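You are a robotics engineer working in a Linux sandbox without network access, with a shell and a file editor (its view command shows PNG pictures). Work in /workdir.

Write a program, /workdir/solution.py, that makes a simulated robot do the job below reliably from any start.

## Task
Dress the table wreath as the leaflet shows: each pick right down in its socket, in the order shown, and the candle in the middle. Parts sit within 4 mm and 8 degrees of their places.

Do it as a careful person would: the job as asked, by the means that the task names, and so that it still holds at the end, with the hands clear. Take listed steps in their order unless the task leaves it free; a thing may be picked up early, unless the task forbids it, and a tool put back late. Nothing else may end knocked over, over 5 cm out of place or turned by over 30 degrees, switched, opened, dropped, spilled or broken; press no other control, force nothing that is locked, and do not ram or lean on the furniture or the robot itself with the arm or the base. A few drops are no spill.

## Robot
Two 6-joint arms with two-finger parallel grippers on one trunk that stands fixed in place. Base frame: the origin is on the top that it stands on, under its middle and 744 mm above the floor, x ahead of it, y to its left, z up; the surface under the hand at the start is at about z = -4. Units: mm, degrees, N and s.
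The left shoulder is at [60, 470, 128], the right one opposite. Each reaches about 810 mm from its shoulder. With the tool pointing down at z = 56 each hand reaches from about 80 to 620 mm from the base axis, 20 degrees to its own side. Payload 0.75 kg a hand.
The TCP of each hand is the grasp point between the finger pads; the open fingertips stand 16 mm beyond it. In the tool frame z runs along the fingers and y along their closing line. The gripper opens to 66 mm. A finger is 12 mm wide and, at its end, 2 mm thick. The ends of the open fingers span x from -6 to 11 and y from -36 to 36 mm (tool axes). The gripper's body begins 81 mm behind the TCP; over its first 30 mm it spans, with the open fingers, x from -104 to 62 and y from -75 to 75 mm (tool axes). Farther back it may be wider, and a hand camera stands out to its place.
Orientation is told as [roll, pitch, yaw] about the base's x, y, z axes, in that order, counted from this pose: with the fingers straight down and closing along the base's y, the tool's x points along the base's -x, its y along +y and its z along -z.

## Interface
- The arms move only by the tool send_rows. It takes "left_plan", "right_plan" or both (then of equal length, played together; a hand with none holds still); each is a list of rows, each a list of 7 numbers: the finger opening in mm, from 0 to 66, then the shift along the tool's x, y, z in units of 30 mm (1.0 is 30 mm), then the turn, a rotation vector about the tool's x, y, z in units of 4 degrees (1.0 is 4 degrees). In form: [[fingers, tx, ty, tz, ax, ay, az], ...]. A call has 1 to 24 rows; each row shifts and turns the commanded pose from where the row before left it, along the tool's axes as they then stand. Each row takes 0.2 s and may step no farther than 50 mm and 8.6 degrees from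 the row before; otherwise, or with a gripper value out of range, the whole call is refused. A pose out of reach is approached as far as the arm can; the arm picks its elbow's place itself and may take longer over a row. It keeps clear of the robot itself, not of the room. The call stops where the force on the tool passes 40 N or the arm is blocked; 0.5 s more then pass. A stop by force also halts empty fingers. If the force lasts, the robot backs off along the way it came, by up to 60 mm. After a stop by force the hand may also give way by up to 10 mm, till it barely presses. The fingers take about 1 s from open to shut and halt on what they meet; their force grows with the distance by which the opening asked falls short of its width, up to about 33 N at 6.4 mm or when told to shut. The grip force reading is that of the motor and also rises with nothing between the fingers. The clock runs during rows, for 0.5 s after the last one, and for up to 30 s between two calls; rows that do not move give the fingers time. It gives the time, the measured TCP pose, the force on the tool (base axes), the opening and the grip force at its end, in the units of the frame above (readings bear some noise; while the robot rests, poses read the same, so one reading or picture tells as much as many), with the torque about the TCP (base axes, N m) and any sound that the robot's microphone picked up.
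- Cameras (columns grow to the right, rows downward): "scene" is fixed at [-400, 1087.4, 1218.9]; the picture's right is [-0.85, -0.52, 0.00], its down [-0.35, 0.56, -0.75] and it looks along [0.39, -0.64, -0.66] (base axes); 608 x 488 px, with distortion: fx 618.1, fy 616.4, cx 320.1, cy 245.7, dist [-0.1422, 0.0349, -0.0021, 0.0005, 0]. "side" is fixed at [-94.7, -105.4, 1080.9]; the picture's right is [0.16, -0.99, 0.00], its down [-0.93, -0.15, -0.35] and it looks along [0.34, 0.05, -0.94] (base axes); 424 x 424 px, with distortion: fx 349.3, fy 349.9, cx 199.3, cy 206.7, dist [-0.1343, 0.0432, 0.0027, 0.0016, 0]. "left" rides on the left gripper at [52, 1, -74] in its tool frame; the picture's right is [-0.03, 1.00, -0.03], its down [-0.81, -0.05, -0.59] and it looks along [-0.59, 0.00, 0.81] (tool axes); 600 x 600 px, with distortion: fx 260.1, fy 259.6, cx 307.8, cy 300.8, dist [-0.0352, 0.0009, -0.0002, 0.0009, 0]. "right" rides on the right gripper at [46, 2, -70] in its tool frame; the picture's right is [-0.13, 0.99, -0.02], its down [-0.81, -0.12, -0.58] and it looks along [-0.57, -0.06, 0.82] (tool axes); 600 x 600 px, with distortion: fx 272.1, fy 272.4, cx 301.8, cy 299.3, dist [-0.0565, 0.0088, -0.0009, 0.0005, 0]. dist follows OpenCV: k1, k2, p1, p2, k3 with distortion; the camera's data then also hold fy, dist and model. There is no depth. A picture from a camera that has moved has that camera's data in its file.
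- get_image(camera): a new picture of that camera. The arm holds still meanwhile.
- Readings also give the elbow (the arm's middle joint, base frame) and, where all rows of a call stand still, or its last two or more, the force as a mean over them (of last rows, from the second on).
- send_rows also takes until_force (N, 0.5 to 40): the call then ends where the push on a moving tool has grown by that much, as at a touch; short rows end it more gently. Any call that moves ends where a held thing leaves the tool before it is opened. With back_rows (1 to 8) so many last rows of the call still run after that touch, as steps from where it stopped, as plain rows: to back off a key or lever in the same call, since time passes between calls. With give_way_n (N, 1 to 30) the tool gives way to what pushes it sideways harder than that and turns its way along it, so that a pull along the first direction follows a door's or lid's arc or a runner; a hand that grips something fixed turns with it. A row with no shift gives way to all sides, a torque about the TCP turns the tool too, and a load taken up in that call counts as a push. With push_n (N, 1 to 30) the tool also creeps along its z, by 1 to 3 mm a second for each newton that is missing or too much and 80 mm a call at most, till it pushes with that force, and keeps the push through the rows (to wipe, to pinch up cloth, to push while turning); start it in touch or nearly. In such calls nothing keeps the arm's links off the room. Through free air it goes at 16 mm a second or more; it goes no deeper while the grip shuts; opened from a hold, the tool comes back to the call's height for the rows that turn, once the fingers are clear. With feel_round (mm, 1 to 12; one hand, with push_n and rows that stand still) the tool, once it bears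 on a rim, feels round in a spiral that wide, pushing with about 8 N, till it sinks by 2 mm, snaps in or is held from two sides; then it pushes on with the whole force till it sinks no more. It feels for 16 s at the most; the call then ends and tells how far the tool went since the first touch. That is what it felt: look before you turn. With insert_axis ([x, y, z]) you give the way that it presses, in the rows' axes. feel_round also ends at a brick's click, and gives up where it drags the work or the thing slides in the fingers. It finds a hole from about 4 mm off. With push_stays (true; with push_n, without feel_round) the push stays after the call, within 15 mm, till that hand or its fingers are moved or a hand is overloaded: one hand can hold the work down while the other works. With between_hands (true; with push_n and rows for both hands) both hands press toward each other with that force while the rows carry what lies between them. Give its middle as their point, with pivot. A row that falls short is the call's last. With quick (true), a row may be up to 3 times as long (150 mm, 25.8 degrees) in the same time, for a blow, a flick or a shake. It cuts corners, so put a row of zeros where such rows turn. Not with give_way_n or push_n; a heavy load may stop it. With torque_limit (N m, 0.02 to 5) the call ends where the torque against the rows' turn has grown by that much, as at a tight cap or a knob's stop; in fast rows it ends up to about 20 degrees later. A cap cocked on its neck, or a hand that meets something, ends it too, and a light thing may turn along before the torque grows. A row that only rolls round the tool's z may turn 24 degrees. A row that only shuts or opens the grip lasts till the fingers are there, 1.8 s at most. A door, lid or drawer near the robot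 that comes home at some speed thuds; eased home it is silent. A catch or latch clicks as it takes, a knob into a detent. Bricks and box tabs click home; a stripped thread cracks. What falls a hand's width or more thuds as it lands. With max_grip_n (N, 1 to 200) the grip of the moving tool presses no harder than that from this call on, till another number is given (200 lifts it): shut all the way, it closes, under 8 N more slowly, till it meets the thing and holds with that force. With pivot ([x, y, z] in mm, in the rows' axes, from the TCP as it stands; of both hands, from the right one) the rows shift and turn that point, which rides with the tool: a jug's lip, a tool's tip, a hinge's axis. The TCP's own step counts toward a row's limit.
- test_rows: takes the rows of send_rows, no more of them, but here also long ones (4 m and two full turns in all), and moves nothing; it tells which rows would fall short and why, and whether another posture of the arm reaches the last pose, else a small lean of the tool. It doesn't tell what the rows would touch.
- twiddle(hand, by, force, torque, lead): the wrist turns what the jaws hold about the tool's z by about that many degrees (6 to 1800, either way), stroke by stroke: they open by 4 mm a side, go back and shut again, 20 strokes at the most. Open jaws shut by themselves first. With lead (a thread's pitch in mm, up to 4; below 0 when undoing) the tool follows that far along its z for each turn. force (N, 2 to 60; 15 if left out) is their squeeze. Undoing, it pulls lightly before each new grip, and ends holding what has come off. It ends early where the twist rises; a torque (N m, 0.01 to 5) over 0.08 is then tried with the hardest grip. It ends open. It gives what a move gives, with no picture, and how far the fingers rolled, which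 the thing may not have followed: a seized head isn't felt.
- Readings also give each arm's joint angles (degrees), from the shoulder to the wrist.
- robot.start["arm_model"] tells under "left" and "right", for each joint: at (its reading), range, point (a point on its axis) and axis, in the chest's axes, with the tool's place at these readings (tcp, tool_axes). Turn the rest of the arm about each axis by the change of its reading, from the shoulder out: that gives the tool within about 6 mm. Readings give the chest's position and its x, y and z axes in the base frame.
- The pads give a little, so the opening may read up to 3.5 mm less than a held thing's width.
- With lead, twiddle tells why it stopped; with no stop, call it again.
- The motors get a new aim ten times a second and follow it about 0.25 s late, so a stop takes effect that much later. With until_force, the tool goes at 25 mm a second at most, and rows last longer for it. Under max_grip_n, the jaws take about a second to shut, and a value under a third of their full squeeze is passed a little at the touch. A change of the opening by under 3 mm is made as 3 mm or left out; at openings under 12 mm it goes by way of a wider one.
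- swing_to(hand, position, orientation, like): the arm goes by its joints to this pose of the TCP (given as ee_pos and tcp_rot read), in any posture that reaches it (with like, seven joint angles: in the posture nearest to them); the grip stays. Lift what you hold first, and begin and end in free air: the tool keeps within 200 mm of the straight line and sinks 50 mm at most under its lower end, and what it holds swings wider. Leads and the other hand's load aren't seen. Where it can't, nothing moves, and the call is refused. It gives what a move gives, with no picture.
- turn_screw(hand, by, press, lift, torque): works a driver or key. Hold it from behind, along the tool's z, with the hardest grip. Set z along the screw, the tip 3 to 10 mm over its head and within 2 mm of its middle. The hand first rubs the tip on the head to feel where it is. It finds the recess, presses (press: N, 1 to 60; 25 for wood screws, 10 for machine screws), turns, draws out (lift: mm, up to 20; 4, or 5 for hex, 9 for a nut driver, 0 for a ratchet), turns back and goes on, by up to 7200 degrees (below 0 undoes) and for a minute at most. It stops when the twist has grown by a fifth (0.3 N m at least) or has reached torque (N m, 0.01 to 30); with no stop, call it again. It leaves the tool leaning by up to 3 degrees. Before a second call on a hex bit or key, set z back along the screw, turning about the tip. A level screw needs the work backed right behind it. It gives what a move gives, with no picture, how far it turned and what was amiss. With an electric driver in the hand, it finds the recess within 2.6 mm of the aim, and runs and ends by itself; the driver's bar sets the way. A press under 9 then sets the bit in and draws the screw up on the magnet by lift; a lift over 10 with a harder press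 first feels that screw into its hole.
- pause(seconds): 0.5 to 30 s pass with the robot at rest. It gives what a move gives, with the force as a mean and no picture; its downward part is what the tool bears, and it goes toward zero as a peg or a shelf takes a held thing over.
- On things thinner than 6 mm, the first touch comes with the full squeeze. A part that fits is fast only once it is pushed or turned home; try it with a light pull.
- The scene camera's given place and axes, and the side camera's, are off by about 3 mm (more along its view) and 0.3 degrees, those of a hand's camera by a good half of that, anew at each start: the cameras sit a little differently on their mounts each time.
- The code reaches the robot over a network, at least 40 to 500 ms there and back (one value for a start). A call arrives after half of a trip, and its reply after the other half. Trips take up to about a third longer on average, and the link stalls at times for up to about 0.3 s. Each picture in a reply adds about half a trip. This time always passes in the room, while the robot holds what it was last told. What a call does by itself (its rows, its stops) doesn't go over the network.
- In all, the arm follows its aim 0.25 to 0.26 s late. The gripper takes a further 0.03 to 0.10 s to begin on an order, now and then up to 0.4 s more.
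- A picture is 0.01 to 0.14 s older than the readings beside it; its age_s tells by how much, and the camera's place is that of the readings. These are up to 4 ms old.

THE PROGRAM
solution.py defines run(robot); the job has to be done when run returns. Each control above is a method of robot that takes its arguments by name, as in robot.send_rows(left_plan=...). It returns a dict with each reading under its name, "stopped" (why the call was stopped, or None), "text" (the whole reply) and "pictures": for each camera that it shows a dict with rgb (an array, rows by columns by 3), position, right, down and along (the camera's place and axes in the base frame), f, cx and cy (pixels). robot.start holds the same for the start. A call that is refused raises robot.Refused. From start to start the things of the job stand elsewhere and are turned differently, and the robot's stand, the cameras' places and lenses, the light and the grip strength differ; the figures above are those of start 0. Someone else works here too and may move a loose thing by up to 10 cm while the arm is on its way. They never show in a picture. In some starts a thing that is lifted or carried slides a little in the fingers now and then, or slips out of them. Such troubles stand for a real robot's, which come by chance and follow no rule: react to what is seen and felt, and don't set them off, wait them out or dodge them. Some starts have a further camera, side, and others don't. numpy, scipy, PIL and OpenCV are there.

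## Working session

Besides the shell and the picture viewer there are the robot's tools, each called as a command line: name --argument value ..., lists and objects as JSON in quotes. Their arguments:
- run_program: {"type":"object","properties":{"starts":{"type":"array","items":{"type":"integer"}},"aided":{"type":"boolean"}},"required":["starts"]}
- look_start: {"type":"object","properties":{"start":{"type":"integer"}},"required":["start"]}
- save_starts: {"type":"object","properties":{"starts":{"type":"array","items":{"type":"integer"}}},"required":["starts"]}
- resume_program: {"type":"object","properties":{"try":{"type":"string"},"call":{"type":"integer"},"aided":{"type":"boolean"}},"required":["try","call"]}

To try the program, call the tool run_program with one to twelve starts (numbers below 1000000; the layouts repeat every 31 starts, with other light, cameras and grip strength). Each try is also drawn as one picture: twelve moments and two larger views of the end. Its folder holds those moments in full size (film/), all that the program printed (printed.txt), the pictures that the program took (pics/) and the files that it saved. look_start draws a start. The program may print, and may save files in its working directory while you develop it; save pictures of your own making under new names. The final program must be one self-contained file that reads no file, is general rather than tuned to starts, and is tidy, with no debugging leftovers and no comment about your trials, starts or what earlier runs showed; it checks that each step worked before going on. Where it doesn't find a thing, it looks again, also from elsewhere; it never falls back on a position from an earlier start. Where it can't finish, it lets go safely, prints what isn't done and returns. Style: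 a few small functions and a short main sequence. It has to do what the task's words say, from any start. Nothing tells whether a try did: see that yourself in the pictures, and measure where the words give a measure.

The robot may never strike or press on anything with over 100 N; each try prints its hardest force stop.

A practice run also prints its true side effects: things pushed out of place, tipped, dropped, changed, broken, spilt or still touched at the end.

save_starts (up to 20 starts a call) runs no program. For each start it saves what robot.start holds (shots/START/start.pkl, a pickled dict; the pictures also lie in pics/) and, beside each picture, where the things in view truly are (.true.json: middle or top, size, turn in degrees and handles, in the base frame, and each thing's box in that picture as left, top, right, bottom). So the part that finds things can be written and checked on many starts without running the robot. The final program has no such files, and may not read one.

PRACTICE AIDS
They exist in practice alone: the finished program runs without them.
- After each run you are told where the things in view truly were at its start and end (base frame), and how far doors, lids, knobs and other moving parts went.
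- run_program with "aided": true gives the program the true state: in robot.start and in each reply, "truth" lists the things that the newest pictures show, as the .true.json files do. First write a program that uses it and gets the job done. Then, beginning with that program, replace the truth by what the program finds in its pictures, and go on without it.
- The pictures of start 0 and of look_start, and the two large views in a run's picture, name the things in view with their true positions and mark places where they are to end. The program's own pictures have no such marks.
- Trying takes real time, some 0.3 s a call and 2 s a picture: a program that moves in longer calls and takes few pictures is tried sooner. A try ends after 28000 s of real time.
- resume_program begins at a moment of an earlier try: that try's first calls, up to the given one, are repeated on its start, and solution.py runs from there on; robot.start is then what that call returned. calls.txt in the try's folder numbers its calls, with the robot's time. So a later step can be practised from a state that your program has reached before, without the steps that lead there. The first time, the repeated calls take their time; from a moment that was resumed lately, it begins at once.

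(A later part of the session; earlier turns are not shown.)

run_program --starts '[34,43,82,31,27,15,8,4]' --aided true

```text
start 34: the program ran to its end; ended at 1087 s after 876 calls; force stops 0; side effects: none; picture: runs/019_start34/film.png
truly, at the start (base frame, mm): straw wreath middle [321.0, -18.0, 24.0], turned -105.0 degrees; pumpkin pick middle [264.0, -425.0, 32.0], turned 79.0 degrees; pine cone pick middle [113.0, -273.0, 15.0], turned 45.0 degrees; gourd pick middle [387.0, 284.0, 37.0], turned 43.0 degrees; heather pick middle [387.0, -228.0, 50.0], turned 48.0 degrees; pumpkin pick middle [313.0, -308.0, 35.0], turned 66.0 degrees; pine cone pick middle [366.0, 209.0, 44.0], turned 64.0 degrees; gourd pick middle [278.0, 416.0, 33.0], turned -109.0 degrees; heather pick middle [386.0, 158.0, 24.0], turned -168.0 degrees; pumpkin pick middle [386.0, -309.0, 35.0], turned 58.0 degrees; pine cone pick middle [582.0, 258.0, 15.0], turned -91.0 degrees; gourd pick middle [295.0, 228.0, 37.0], turned -18.0 degrees; heather pick middle [317.0, -228.0, 50.0], turned -19.0 degrees; pillar candle middle [157.0, -171.0, 39.0], turned 109.0 degrees; pick holder middle [377.0, 246.0, 13.0], turned -106.0 degrees; pick holder middle [313.0, -269.0, 13.0], turned -90.0 degrees
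truly, at the end (base frame, mm): straw wreath middle [321.0, -18.0, 24.0], turned -105.0 degrees; pumpkin pick middle [424.0, 8.0, 51.0], turned -91.0 degrees; pine cone pick middle [349.0, -123.0, 60.0], turned 82.0 degrees; gourd pick middle [397.0, -95.0, 53.0], turned 90.0 degrees; heather pick middle [294.0, 87.0, 65.0], turned 102.0 degrees; pumpkin pick middle [245.0, 58.0, 51.0], turned -36.0 degrees; pine cone pick middle [397.0, 57.0, 60.0], turned 119.0 degrees; gourd pick middle [217.0, -46.0, 53.0], turned 46.0 degrees; heather pick middle [244.0, -95.0, 65.0], turned -116.0 degrees; pumpkin pick middle [293.0, -122.0, 51.0], turned -81.0 degrees; pine cone pick middle [217.0, 10.0, 60.0], turned -52.0 degrees; gourd pick middle [349.0, 85.0, 53.0], turned -56.0 degrees; heather pick middle [424.0, -46.0, 65.0], turned 103.0 degrees; pillar candle middle [321.0, -18.0, 58.0], turned 68.0 degrees; pick holder middle [313.0, -269.0, 13.0], turned -90.0 degrees; pick holder middle [376.0, 246.0, 13.0], turned -106.0 degrees
Done: the wreath is dressed.

start 43: the program ran to its end; ended at 2283 s after 1563 calls; force stops 0; side effects: none; picture: runs/019_start43/film.png
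truly, at the start (base frame, mm): straw wreath middle [393.0, -50.0, 26.0], turned -93.0 degrees; pumpkin pick middle [199.0, 154.0, 35.0], turned -158.0 degrees; pine cone pick middle [185.0, -235.0, 17.0], turned 7.0 degrees; gourd pick middle [468.0, -378.0, 41.0], turned 166.0 degrees; heather pick middle [473.0, -289.0, 55.0], turned 5.0 degrees; pumpkin pick middle [387.0, -373.0, 39.0], turned 73.0 degrees; pine cone pick middle [377.0, 277.0, 48.0], turned 92.0 degrees; gourd pick middle [250.0, -320.0, 37.0], turned -96.0 degrees; heather pick middle [548.0, 179.0, 12.0], turned -36.0 degrees; pumpkin pick middle [397.0, 192.0, 39.0], turned 45.0 degrees; pine cone pick middle [456.0, 295.0, 48.0], turned 110.0 degrees; gourd pick middle [284.0, 182.0, 35.0], turned -91.0 degrees; heather pick middle [395.0, -285.0, 55.0], turned -14.0 degrees; pillar candle middle [367.0, -442.0, 42.0], turned -161.0 degrees; pick holder middle [387.0, 235.0, 14.0], turned -77.0 degrees; pick holder middle [390.0, -330.0, 14.0], turned -93.0 degrees
truly, at the end (base frame, mm): straw wreath middle [393.0, -50.0, 26.0], turned -93.0 degrees; pumpkin pick middle [499.0, 3.0, 56.0], turned 138.0 degrees; pine cone pick middle [446.0, -157.0, 66.0], turned 86.0 degrees; gourd pick middle [492.0, -116.0, 58.0], turned 172.0 degrees; heather pick middle [341.0, 59.0, 72.0], turned -106.0 degrees; pumpkin pick middle [386.0, -168.0, 56.0], turned -37.0 degrees; pine cone pick middle [458.0, 51.0, 66.0], turned -172.0 degrees; gourd pick middle [288.0, -103.0, 58.0], turned 85.0 degrees; heather pick middle [513.0, -57.0, 72.0], turned -26.0 degrees; pumpkin pick middle [294.0, 15.0, 56.0], turned 103.0 degrees; pine cone pick middle [274.0, -44.0, 66.0], turned 103.0 degrees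; gourd pick middle [401.0, 68.0, 58.0], turned -48.0 degrees; heather pick middle [327.0, -149.0, 72.0], turned 12.0 degrees; pillar candle middle [392.0, -49.0, 64.0], turned -80.0 degrees; pick holder middle [389.0, -330.0, 14.0], turned -94.0 degrees; pick holder middle [387.0, 235.0, 14.0], turned -77.0 degrees
TROUBLE 81 the pumpkin is not where it was
TROUBLE 272 the pumpkin did not stay where it was put
TROUBLE 348 no loose pumpkin is seen
TROUBLE 998 the wreath is not where it was
TROUBLE 1011 the heather did not stay where it was put
TROUBLE 1100 the heather was missed
TROUBLE 1231 the wreath is not where it was
TROUBLE 1244 the heather did not stay where it was put
TROUBLE 1362 the wreath is not where it was
TROUBLE 1375 the heather did not stay where it was put
Done: the wreath is dressed.

start 82: the program ran to its end; ended at 2380 s after 1638 calls; force stops 0; side effects: none; picture: runs/019_start82/film.png
truly, at the start (base frame, mm): straw wreath middle [339.0, -23.0, 21.0], turned -91.0 degrees; pumpkin pick middle [601.0, -261.0, 29.0], turned -66.0 degrees; pine cone pick middle [275.0, -338.0, 43.0], turned -151.0 degrees; gourd pick middle [333.0, 191.0, 36.0], turned 41.0 degrees; heather pick middle [417.0, -222.0, 49.0], turned 36.0 degrees; pumpkin pick middle [354.0, -323.0, 34.0], turned -108.0 degrees; pine cone pick middle [324.0, 277.0, 43.0], turned -13.0 degrees; gourd pick middle [259.0, -254.0, 36.0], turned -113.0 degrees; heather pick middle [412.0, 198.0, 49.0], turned -164.0 degrees; pumpkin pick middle [96.0, 170.0, 29.0], turned -72.0 degrees; pine cone pick middle [404.0, 286.0, 43.0], turned -85.0 degrees; gourd pick middle [321.0, -445.0, 31.0], turned 82.0 degrees; heather pick middle [340.0, -237.0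, 49.0], turned 1.0 degrees; pillar candle middle [79.0, 336.0, 37.0], turned 115.0 degrees; pick holder middle [328.0, 234.0, 9.0], turned -84.0 degrees; pick holder middle [346.0, -281.0, 9.0], turned -79.0 degrees
truly, at the end (base frame, mm): straw wreath middle [339.0, -23.0, 21.0], turned -91.0 degrees; pumpkin pick middle [338.0, -140.0, 51.0], turned -158.0 degrees; pine cone pick middle [127.0, -162.0, 10.0], turned 99.0 degrees; gourd pick middle [341.0, 95.0, 53.0], turned 12.0 degrees; heather pick middle [417.0, -222.0, 49.0], turned 36.0 degrees; pumpkin pick middle [239.0, 38.0, 51.0], turned -111.0 degrees; pine cone pick middle [399.0, 78.0, 60.0], turned -47.0 degrees; gourd pick middle [440.0, -82.0, 53.0], turned 15.0 degrees; heather pick middle [412.0, 198.0, 49.0], turned -163.0 degrees; pumpkin pick middle [443.0, 35.0, 51.0], turned 14.0 degrees; pine cone pick middle [222.0, -21.0, 60.0], turned -89.0 degrees; gourd pick middle [237.0, -79.0, 53.0], turned 74.0 degrees; heather pick middle [340.0, -237.0, 49.0], turned 0.0 degrees; pillar candle middle [339.0, -22.0, 59.0], turned -34.0 degrees; pick holder middle [346.0, -282.0, 9.0], turned -79.0 degrees; pick holder middle [328.0, 234.0, 9.0], turned -84.0 degrees
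TROUBLE 205 the wreath is not where it was
TROUBLE 408 the gourd is not where it was
TROUBLE 786 the wreath is not where it was
TROUBLE 899 the wreath is not where it was
TROUBLE 912 the pine cone did not stay where it was put
TROUBLE 1040 the wreath is not where it was
TROUBLE 1150 the wreath is not where it was
TROUBLE 1163 the pine cone did not stay where it was put
TROUBLE 1294 the wreath is not where it was
TROUBLE 1308 the pine cone did not stay where it was put
TROUBLE 1439 the wreath is not where it was
TROUBLE 1452 the pine cone did not stay where it was put
TROUBLE 1552 the wreath is not where it was
Not done: 1 x pine cone, 3 x heather.

start 31: the program ran to its end; ended at 1220 s after 895 calls; force stops 0; side effects: none; picture: runs/019_start31/film.png
truly, at the start (base frame, mm): straw wreath middle [266.0, -15.0, 21.0], turned -73.0 degrees; pumpkin pick middle [65.0, 307.0, 28.0], turned -102.0 degrees; pine cone pick middle [217.0, -506.0, 11.0], turned 36.0 degrees; gourd pick middle [301.0, -328.0, 34.0], turned -89.0 degrees; heather pick middle [361.0, -236.0, 47.0], turned 64.0 degrees; pumpkin pick middle [265.0, 207.0, 32.0], turned -61.0 degrees; pine cone pick middle [256.0, 286.0, 41.0], turned -13.0 degrees; gourd pick middle [98.0, -248.0, 30.0], turned 68.0 degrees; heather pick middle [337.0, 214.0, 47.0], turned -163.0 degrees; pumpkin pick middle [374.0, -316.0, 32.0], turned -54.0 degrees; pine cone pick middle [497.0, 256.0, 12.0], turned 84.0 degrees; gourd pick middle [153.0, -367.0, 30.0], turned 40.0 degrees; heather pick middle [289.0, -248.0, 47.0], turned 0.0 degrees; pillar candle middle [16.0, 122.0, 35.0], turned -132.0 degrees; pick holder middle [294.0, -290.0, 9.0], turned -80.0 degrees; leaflet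 middle [583.0, -60.0, 122.0], turned -91.0 degrees
truly, at the end (base frame, mm): straw wreath middle [266.0, -15.0, 21.0], turned -73.0 degrees; pumpkin pick middle [340.0, 65.0, 48.0], turned 108.0 degrees; pine cone pick middle [164.0, -47.0, 56.0], turned -12.0 degrees; gourd pick middle [372.0, -38.0, 50.0], turned -110.0 degrees; heather pick middle [187.0, 58.0, 62.0], turned -172.0 degrees; pumpkin pick middle [160.0, 9.0, 48.0], turned 150.0 degrees; pine cone pick middle [289.0, 92.0, 56.0], turned -58.0 degrees; gourd pick middle [193.0, -95.0, 50.0], turned 25.0 degrees; heather pick middle [369.0, 16.0, 62.0], turned 60.0 degrees; pumpkin pick middle [298.0, -119.0, 48.0], turned -159.0 degrees; pine cone pick middle [346.0, -88.0, 56.0], turned -38.0 degrees; gourd pick middle [235.0, 88.0, 50.0], turned 172.0 degrees; heather pick middle [242.0, -121.0, 62.0], turned -143.0 degrees; pillar candle middle [266.0, -15.0, 55.0], turned 32.0 degrees; pick holder middle [294.0, -290.0, 9.0], turned -80.0 degrees; pick holder middle [260.0, 247.0, 9.0], turned -83.0 degrees
Done: the wreath is dressed.

start 27: the program ran to its end; ended at 1610 s after 1132 calls; force stops 0; side effects: none; picture: runs/019_start27/film.png
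truly, at the start (base frame, mm): straw wreath middle [348.0, 6.0, 19.0], turned -83.0 degrees; pumpkin pick middle [434.0, 295.0, 32.0], turned 102.0 degrees; pine cone pick middle [239.0, -258.0, 35.0], turned -125.0 degrees; gourd pick middle [362.0, 326.0, 33.0], turned 140.0 degrees; heather pick middle [453.0, -258.0, 26.0], turned -83.0 degrees; pumpkin pick middle [328.0, -292.0, 32.0], turned -45.0 degrees; pine cone pick middle [290.0, 358.0, 41.0], turned -18.0 degrees; gourd pick middle [117.0, -66.0, 29.0], turned 73.0 degrees; heather pick middle [512.0, 195.0, 5.0], turned 12.0 degrees; pumpkin pick middle [506.0, -333.0, 21.0], turned -79.0 degrees; pine cone pick middle [329.0, 249.0, 41.0], turned -2.0 degrees; gourd pick middle [236.0, 322.0, 29.0], turned 42.0 degrees; heather pick middle [335.0, -211.0, 47.0], turned -13.0 degrees; pillar candle middle [315.0, -376.0, 35.0], turned 131.0 degrees; pick holder middle [330.0, -251.0, 7.0], turned -93.0 degrees; pick holder middle [345.0, 288.0, 7.0], turned -114.0 degrees
truly, at the end (base frame, mm): straw wreath middle [348.0, 6.0, 19.0], turned -83.0 degrees; pumpkin pick middle [439.0, 76.0, 48.0], turned -55.0 degrees; pine cone pick middle [235.0, -10.0, 57.0], turned 6.0 degrees; gourd pick middle [256.0, -63.0, 50.0], turned 16.0 degrees; heather pick middle [303.0, -98.0, 64.0], turned -22.0 degrees; pumpkin pick middle [241.0, 50.0, 48.0], turned -99.0 degrees; pine cone pick middle [392.0, 113.0, 57.0], turned -84.0 degrees; gourd pick middle [453.0, -38.0, 50.0], turned 12.0 degrees; heather pick middle [461.0, 22.0, 64.0], turned 54.0 degrees; pumpkin pick middle [363.0, -108.0, 48.0], turned 173.0 degrees; pine cone pick middle [416.0, -85.0, 57.0], turned -34.0 degrees; gourd pick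 middle [332.0, 120.0, 50.0], turned -26.0 degrees; heather pick middle [278.0, 97.0, 64.0], turned 64.0 degrees; pillar candle middle [348.0, 5.0, 56.0], turned 127.0 degrees; pick holder middle [345.0, 288.0, 7.0], turned -114.0 degrees; pick holder middle [327.0, -249.0, 7.0], turned -93.0 degrees
TROUBLE 506 no loose pine cone is seen
TROUBLE 606 the wreath is not where it was
TROUBLE 946 the heather did not stay where it was put
Done: the wreath is dressed.

start 15: the program ran to its end; ended at 1462 s after 1022 calls; force stops 0; side effects: none; picture: runs/019_start15/film.png
truly, at the start (base frame, mm): straw wreath middle [324.0, 48.0, 26.0], turned -91.0 degrees; pumpkin pick middle [175.0, 332.0, 38.0], turned -8.0 degrees; pine cone pick middle [184.0, -227.0, 16.0], turned -115.0 degrees; gourd pick middle [277.0, 276.0, 40.0], turned -46.0 degrees; heather pick middle [552.0, -250.0, 12.0], turned -33.0 degrees; pumpkin pick middle [288.0, -185.0, 38.0], turned -163.0 degrees; pine cone pick middle [251.0, 357.0, 47.0], turned -152.0 degrees; gourd pick middle [367.0, -271.0, 40.0], turned 67.0 degrees; heather pick middle [458.0, 315.0, 12.0], turned 4.0 degrees; pumpkin pick middle [120.0, -322.0, 34.0], turned -20.0 degrees; pine cone pick middle [410.0, 449.0, 26.0], turned -176.0 degrees; gourd pick middle [201.0, 251.0, 40.0], turned 72.0 degrees; heather pick middle [370.0, -183.0, 54.0], turned -10.0 degrees; pillar candle middle [382.0, -345.0, 42.0], turned 132.0 degrees; pick holder middle [367.0, -228.0, 13.0], turned -90.0 degrees; pick holder middle [264.0, 317.0, 13.0], turned -72.0 degrees
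truly, at the end (base frame, mm): straw wreath middle [324.0, 48.0, 26.0], turned -91.0 degrees; pumpkin pick middle [427.0, 105.0, 55.0], turned 180.0 degrees; pine cone pick middle [381.0, -55.0, 64.0], turned 74.0 degrees; gourd pick middle [222.0, -8.0, 57.0], turned 149.0 degrees; heather pick middle [440.0, 44.0, 71.0], turned 98.0 degrees; pumpkin pick middle [224.0, 108.0, 55.0], turned -84.0 degrees; pine cone pick middle [207.0, 49.0, 64.0], turned 23.0 degrees; gourd pick middle [424.0, -13.0, 57.0], turned 46.0 degrees; heather pick middle [269.0, 149.0, 71.0], turned -23.0 degrees; pumpkin pick middle [323.0, -69.0, 55.0], turned 54.0 degrees; pine cone pick middle [386.0, 148.0, 64.0], turned -104.0 degrees; gourd pick middle [326.0, 165.0, 57.0], turned 54.0 degrees; heather pick middle [264.0, -51.0, 71.0], turned 4.0 degrees; pillar candle middle [325.0, 48.0, 63.0], turned 44.0 degrees; pick holder middle [264.0, 317.0, 13.0], turned -72.0 degrees; pick holder middle [367.0, -228.0, 13.0], turned -90.0 degrees
TROUBLE 591 the pine cone sits badly in the hand
TROUBLE 604 the pine cone did not stay where it was put
Done: the wreath is dressed.

start 8: the program ran to its end; ended at 1487 s after 1075 calls; force stops 0; side effects: none; picture: runs/019_start8/film.png
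truly, at the start (base frame, mm): straw wreath middle [252.0, -1.0, 20.0], turned -100.0 degrees; pumpkin pick middle [33.0, 295.0, 28.0], turned -65.0 degrees; pine cone pick middle [216.0, 206.0, 41.0], turned -83.0 degrees; gourd pick middle [186.0, -309.0, 34.0], turned 106.0 degrees; heather pick middle [386.0, -216.0, 22.0], turned -60.0 degrees; pumpkin pick middle [285.0, 298.0, 32.0], turned 96.0 degrees; pine cone pick middle [207.0, 289.0, 41.0], turned 147.0 degrees; gourd pick middle [2.0, -164.0, 30.0], turned -143.0 degrees; heather pick middle [408.0, 315.0, 6.0], turned 44.0 degrees; pumpkin pick middle [422.0, -337.0, 28.0], turned 159.0 degrees; pine cone pick middle [138.0, 198.0, 41.0], turned 55.0 degrees; gourd pick middle [264.0, -300.0, 34.0], turned 176.0 degrees; heather pick middle [257.0, -220.0, 48.0], turned -13.0 degrees; pillar candle middle [306.0, -475.0, 36.0], turned 157.0 degrees; leaflet middle [540.0, 11.0, 137.0], turned -87.0 degrees; pick holder middle [212.0, 248.0, 8.0], turned -84.0 degrees
truly, at the end (base frame, mm): straw wreath middle [252.0, -1.0, 20.0], turned -100.0 degrees; pumpkin pick middle [360.0, 37.0, 49.0], turned 61.0 degrees; pine cone pick middle [291.0, -109.0, 58.0], turned -117.0 degrees; gourd pick middle [340.0, -76.0, 51.0], turned -46.0 degrees; heather pick middle [180.0, -89.0, 64.0], turned -93.0 degrees; pumpkin pick middle [165.0, 73.0, 49.0], turned 119.0 degrees; pine cone pick middle [325.0, 86.0, 58.0], turned -68.0 degrees; gourd pick middle [144.0, -40.0, 51.0], turned 159.0 degrees; heather pick middle [364.0, -20.0, 64.0], turned 65.0 degrees; pumpkin pick middle [232.0, -115.0, 49.0], turned 53.0 degrees; pine cone pick middle [140.0, 20.0, 58.0], turned -59.0 degrees; gourd pick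 middle [273.0, 112.0, 51.0], turned 78.0 degrees; heather pick middle [214.0, 108.0, 64.0], turned -38.0 degrees; pillar candle middle [253.0, -2.0, 57.0], turned 179.0 degrees; pick holder middle [259.0, -259.0, 8.0], turned -84.0 degrees; pick holder middle [211.0, 249.0, 8.0], turned -84.0 degrees
TROUBLE 399 the wreath is not where it was
TROUBLE 689 the wreath is not where it was
TROUBLE 702 the heather did not stay where it was put
TROUBLE 804 the wreath is not where it was
Done: the wreath is dressed.

start 4: the program ran to its end; ended at 1179 s after 883 calls; force stops 0; side effects: none; picture: runs/019_start4/film.png
truly, at the start (base frame, mm): straw wreath middle [286.0, -52.0, 23.0], turned -113.0 degrees; pumpkin pick middle [309.0, 260.0, 35.0], turned 44.0 degrees; pine cone pick middle [77.0, -294.0, 13.0], turned -81.0 degrees; gourd pick middle [282.0, -357.0, 36.0], turned -12.0 degrees; heather pick middle [473.0, -338.0, 9.0], turned -12.0 degrees; pumpkin pick middle [263.0, 191.0, 35.0], turned 88.0 degrees; pine cone pick middle [245.0, 303.0, 44.0], turned 37.0 degrees; gourd pick middle [214.0, -267.0, 36.0], turned 122.0 degrees; heather pick middle [476.0, 158.0, 9.0], turned -177.0 degrees; pumpkin pick middle [369.0, -450.0, 31.0], turned 75.0 degrees; pine cone pick middle [478.0, 281.0, 13.0], turned 119.0 degrees; gourd pick middle [198.0, 235.0, 36.0], turned -16.0 degrees; heather pick middle [293.0, -278.0, 50.0], turned -16.0 degrees; pillar candle middle [291.0, -484.0, 38.0], turned -100.0 degrees; pick holder middle [287.0, -316.0, 11.0], turned -96.0 degrees; pick holder middle [286.0, 225.0, 11.0], turned -125.0 degrees
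truly, at the end (base frame, mm): straw wreath middle [286.0, -52.0, 23.0], turned -113.0 degrees; pumpkin pick middle [398.0, -38.0, 51.0], turned 126.0 degrees; pine cone pick middle [301.0, -164.0, 60.0], turned 44.0 degrees; gourd pick middle [330.0, 53.0, 53.0], turned -113.0 degrees; heather pick middle [391.0, -96.0, 66.0], turned 73.0 degrees; pumpkin pick middle [217.0, 38.0, 51.0], turned 105.0 degrees; pine cone pick middle [376.0, 19.0, 60.0], turned 132.0 degrees; gourd pick middle [354.0, -141.0, 53.0], turned 144.0 degrees; heather pick middle [270.0, 62.0, 66.0], turned 99.0 degrees; pumpkin pick middle [242.0, -156.0, 51.0], turned 146.0 degrees; pine cone pick middle [181.0, -8.0, 60.0], turned -58.0 degrees; gourd pick middle [173.0, -66.0, 53.0], turned -173.0 degrees; heather pick middle [194.0, -120.0, 66.0], turned 3.0 degrees; pillar candle middle [286.0, -53.0, 59.0], turned -82.0 degrees; pick holder middle [287.0, -316.0, 11.0], turned -96.0 degrees; pick holder middle [285.0, 226.0, 11.0], turned -124.0 degrees
TROUBLE 559 the arm fell short
Done: the wreath is dressed.
```

```bash
cd /workdir; ls runs | tail -12; wc -l dev/src/*; cat dev/src/40_wreath* dev/src/90_main*
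```

```text
018_start32
018_start36
018_start38
018_start51
019_start15
019_start27
019_start31
019_start34
019_start4
019_start43
019_start8
019_start82
   95 dev/src/10_geometry.py
  180 dev/src/20_arm.py
   82 dev/src/30_view.py
  138 dev/src/40_wreath.py
  152 dev/src/50_parts.py
  147 dev/src/60_scene.py
  170 dev/src/70_plan.py
  170 dev/src/80_skills.py
   54 dev/src/90_main.py
 1188 total


# ---------------------------------------------------------------- the wreath, and calibration on its sockets

RING, BOARD_RADIUS, SOCKET_TOP, CUP_TOP, BOARD = 110.0, 145.0, 50.0, 37.0, 20.5
CUP = 12  # the sockets are places 0 to 11, counted anticlockwise


class Wreath:
    def __init__(self, values):
        self.values = np.array(values, float)
        self.middle, self.phase, self.scale = self.values[:3], self.values[3], self.values[4] / RING
        self.sockets = self.middle + self.values[4] * level(self.phase + 30 * np.arange(12))
        self.table = self.middle[2] - SOCKET_TOP * self.scale
        self.mouths = np.vstack([self.sockets, self.middle - (SOCKET_TOP - CUP_TOP) * self.scale * UP])
        self.seats = self.mouths * [1, 1, 0] + (self.table + BOARD * self.scale) * UP

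    def moved(self, shift, angle):
        return Wreath(self.values + np.r_[shift[:2], 0, angle, 0])


def socket_spots(view, middle, reach):
    """Places level with a middle, and within reach of it, that look like empty sockets: dark green discs."""
    points = patch(middle, reach)
    flat = view.sample(view.rgb, points) + 5
    disc = np.float32(np.clip((8.5 - length(patch(0, 11))) / 3, 0, 1))
    likeness = np.pad(cv2.matchTemplate(-flat[..., 0], disc, cv2.TM_CCOEFF_NORMED), 11)
    greener = cv2.filter2D(np.log(flat[..., 1] / flat[..., 0]), -1, disc / disc.sum() - (1 - disc) / (1 - disc).sum())
    spots = []
    for i, j in np.argwhere((likeness == cv2.dilate(likeness, np.ones((9, 9)))) & (likeness > 0.8) & (greener > 0.1)):
        before, after = likeness[[i - 1, i], [j, j - 1]], likeness[[i + 1, i], [j, j + 1]]
        spots.append(points[i, j] + np.r_[(after - before) / (4 * likeness[i, j] - 2 * (before + after) + 1e-9), 0])
    return np.reshape(spots, (-1, 3))


def match_sockets(spots, wreath, within):
    """The numbers of the sockets that have a spot within so many mm, and those spots."""
    gaps = length(wreath.sockets[:, None] - spots)
    numbers, chosen = np.nonzero(gaps == gaps.min(1, keepdims=True, initial=within))
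    return numbers, spots[chosen]


def sight_sockets(view, wreath, within=7):
    numbers, spots = match_sockets(socket_spots(view, wreath.middle, 140 + within), wreath, within)
    return view, numbers, view.project(spots)[0]


def guess_wreath(view):
    """The ring of twelve that takes in most of a picture's socket-like spots, or None."""
    spots = socket_spots(view, np.array([350, 0, SOCKET_TOP]), 340)
    flat = spots @ [1, 1j, 0]
    spokes = (flat[:, None] - flat) / (np.exp(2j * np.pi / 3) - 1)
    rings = [Wreath([middle.real, middle.imag, SOCKET_TOP, np.angle(spoke, deg=True), abs(spoke)])
             for middle, spoke in zip((flat - spokes).ravel(), spokes.ravel()) if 0.75 < abs(spoke) / RING < 1.3]
    counts = [len(match_sockets(spots, ring, 12)[0]) for ring in rings]
    return rings[np.argmax(counts)] if max(counts, default=0) >= 7 else None


def adjust(wreath, sightings):
    """Fit the wreath and the errors of the arms to sightings of sockets: (view, numbers, pixels)."""
    arms = list(dict.fromkeys(view.arm for view, _, _ in sightings))

    def misfit(x):
        for arm, error in zip(arms, x[5:].reshape(len(arms), -1)):
            arm.error = error * Arm.ERROR_SIZES
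        for view, _, _ in sightings:
            view.place()
        sockets = Wreath(x[:5]).sockets
        off = np.concatenate([view.project(sockets[numbers])[0] - pixels for view, numbers, pixels in sightings])
        return np.r_[(off / 0.5 / (1 + length(off)[:, None] ** 2) ** 0.35).ravel(), x[5:]]

    x = least_squares(misfit, np.r_[wreath.values, np.ravel([arm.error / Arm.ERROR_SIZES for arm in arms])],
                      max_nfev=30).x
    misfit(x)
    return Wreath(x[:5])


def combine(guesses, within):
    """Fit one wreath to pairs of a view and the wreath as that view puts it."""
    middle = np.median([ring.middle for _, ring in guesses], axis=0)
    wreath = min((ring for _, ring in guesses), key=lambda ring: length(ring.middle - middle))
    sightings = []
    for view, ring in guesses:
        view.place()
        _, numbers, pixels = sight_sockets(view, ring, within)
        if len(numbers) >= 4 and length(ring.middle - wreath.middle) < 80:
            sightings.append((view, (numbers + round((ring.phase - wreath.phase) / 30)) % 12, pixels))
    return adjust(wreath, sightings)


def calibrate(views):
    """Find the wreath, and calibrate the arms on it: first each by itself, then both together."""
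    rings = {}
    for arm in dict.fromkeys(view.arm for view in views):
        guesses = [(view, ring) for view in views if view.arm is arm and (ring := guess_wreath(view))]
        if len(guesses) < 2:
            raise Trouble("the wreath is not seen")
        rings[arm] = combine(guesses, 12)
    return combine([(view, rings[view.arm]) for view in views], 7)


def face_front(wreath, views):
    """The wreath with its first socket on the right, where the board's grain runs out."""
    points = patch(wreath.seats[CUP], 75, 2)
    board = abs(length(points - wreath.seats[CUP]) - 55) < 15
    grain = 0
    for view in views:
        if view.sample(view.clear, points).min() > 0.9:
            along_x, along_y = np.gradient(gaussian_filter(np.log(view.sample(view.rgb, points).sum(-1)), 1.5))
            grain += ((along_x + 1j * along_y)[board] ** 2).sum()
    right = np.angle(grain, deg=True) / 2 - 90
    print("grain", right)  #D
    return wreath.moved([0, 0], 30 * round((right - wreath.phase) / 30))


def follow(wreath, view, within):
    """The wreath as a view has it, going by the empty sockets in sight and most by the nearest."""
    numbers, spots = match_sockets(socket_spots(view, wreath.middle, 140 + within), wreath, within)
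    if len(numbers) == 0:
        raise Trouble("the wreath is not where it was")
    weights = (100 / length(spots - view.eye)) ** 6
    spokes, gaps = wreath.sockets[numbers] - wreath.middle, spots - wreath.sockets[numbers]
    spoke, gap = np.average(spokes, 0, weights), np.average(gaps, 0, weights)
    angle = weights @ np.cross(spokes - spoke, gaps - gap)[:, 2] / (weights @ length(spokes - spoke) ** 2 + 30)
    print("      follow", numbers, gap, round(np.degrees(angle), 2), length(gaps - gap - angle * np.cross(UP, spokes - spoke)))  #D
    return wreath.moved(gap - angle * np.cross(UP, spoke), np.degrees(angle))


def refind(wreath, views):
    """The wreath as new views have it, when it may have been moved and be partly dressed."""
    ground = patch(wreath.seats[CUP] - 10 * UP, 300, 2)
    outside = length(patch(0, 180, 2)) - BOARD_RADIUS * wreath.scale
    score = cv2.filter2D(np.minimum(vote(views, ground)[..., TABLE], 0.3), -1, np.sign(outside) * (abs(outside) < 12))
    wreath = wreath.moved(ground[np.unravel_index(score.argmax(), score.shape)] - wreath.middle, 0)
    spokes = np.vstack([socket_spots(view, wreath.middle, 145) for view in views]) - wreath.middle
    spokes = spokes[abs(length(spokes) - RING * wreath.scale) < 8]
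    turned = np.angle(2 + np.exp(12j * np.radians(bearing(spokes) - wreath.phase)).sum(), deg=True) / 12
    return wreath.moved([0, 0], turned)


# ---------------------------------------------------------------- the job

def park(arm, scene):
    if abs(arm.q - REST).max() > 5:
        travel(arm, REST, scene)


def withdraw(arm, scene):
    """Lay down what the hand still holds, open it and bring it clear."""
    if arm.held and arm.opening > 8:
        with suppress(Trouble):
            arm.glide(25 * UP)
        lay_down(arm, scene, resting_frames(scene, arm.held, 40))
    elif arm.held or arm.tool()[2, 3] < scene.table + 120:
        arm.grip(arm.fingers or min(arm.opening + 12, OPEN))
        with suppress(Trouble):
            arm.glide(-30 * arm.tool()[:3, 2])
    park(arm, scene)


def dress(arms, scene):
    """Put the parts in their places, in the leaflet's order."""
    for _ in range(30):
        if not scene.missing():
            break
        move = plan(arms, scene, scene.missing()[0])
        print(f"MOVE {move.part.kind.name} {move.arm.name} -> {move.place} lean {angle_between(move.grip[:3, 2], -UP):.0f} cost {move.cost:.0f} call {len(REC.log)}")  #D
        for arm in arms:
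            if arm is not move.arm:
                park(arm, scene)
        if take(scene, move):
            lay_down(move.arm, scene, move.rests) if move.place is None else put_in(move.arm, scene, move.place)


def run(robot):
    arms, scene = [Arm(robot, name) for name in ("left", "right")], None
    undone = "the table could not be looked over"
    for rounds_left in range(16, 0, -1):
        try:
            for arm in arms:
                withdraw(arm, scene) if scene else arm.sweep(REST)
            scene = survey(arms, scene)
            undone = ", ".join(f"{len(scene.empty(kind))} x {kind.name}" for kind in scene.missing())
            if not undone or rounds_left < 4:
                break
            dress(arms, scene)
        except Trouble as trouble:
            print("TROUBLE", len(REC.log), trouble)  #D
            print(f"Trouble: {trouble}.")
            for arm in arms:
                arm.shunned = np.vstack([arm.shunned, arm.q])
    print(f"Not done: {undone}." if undone else "Done: the wreath is dressed.")
```

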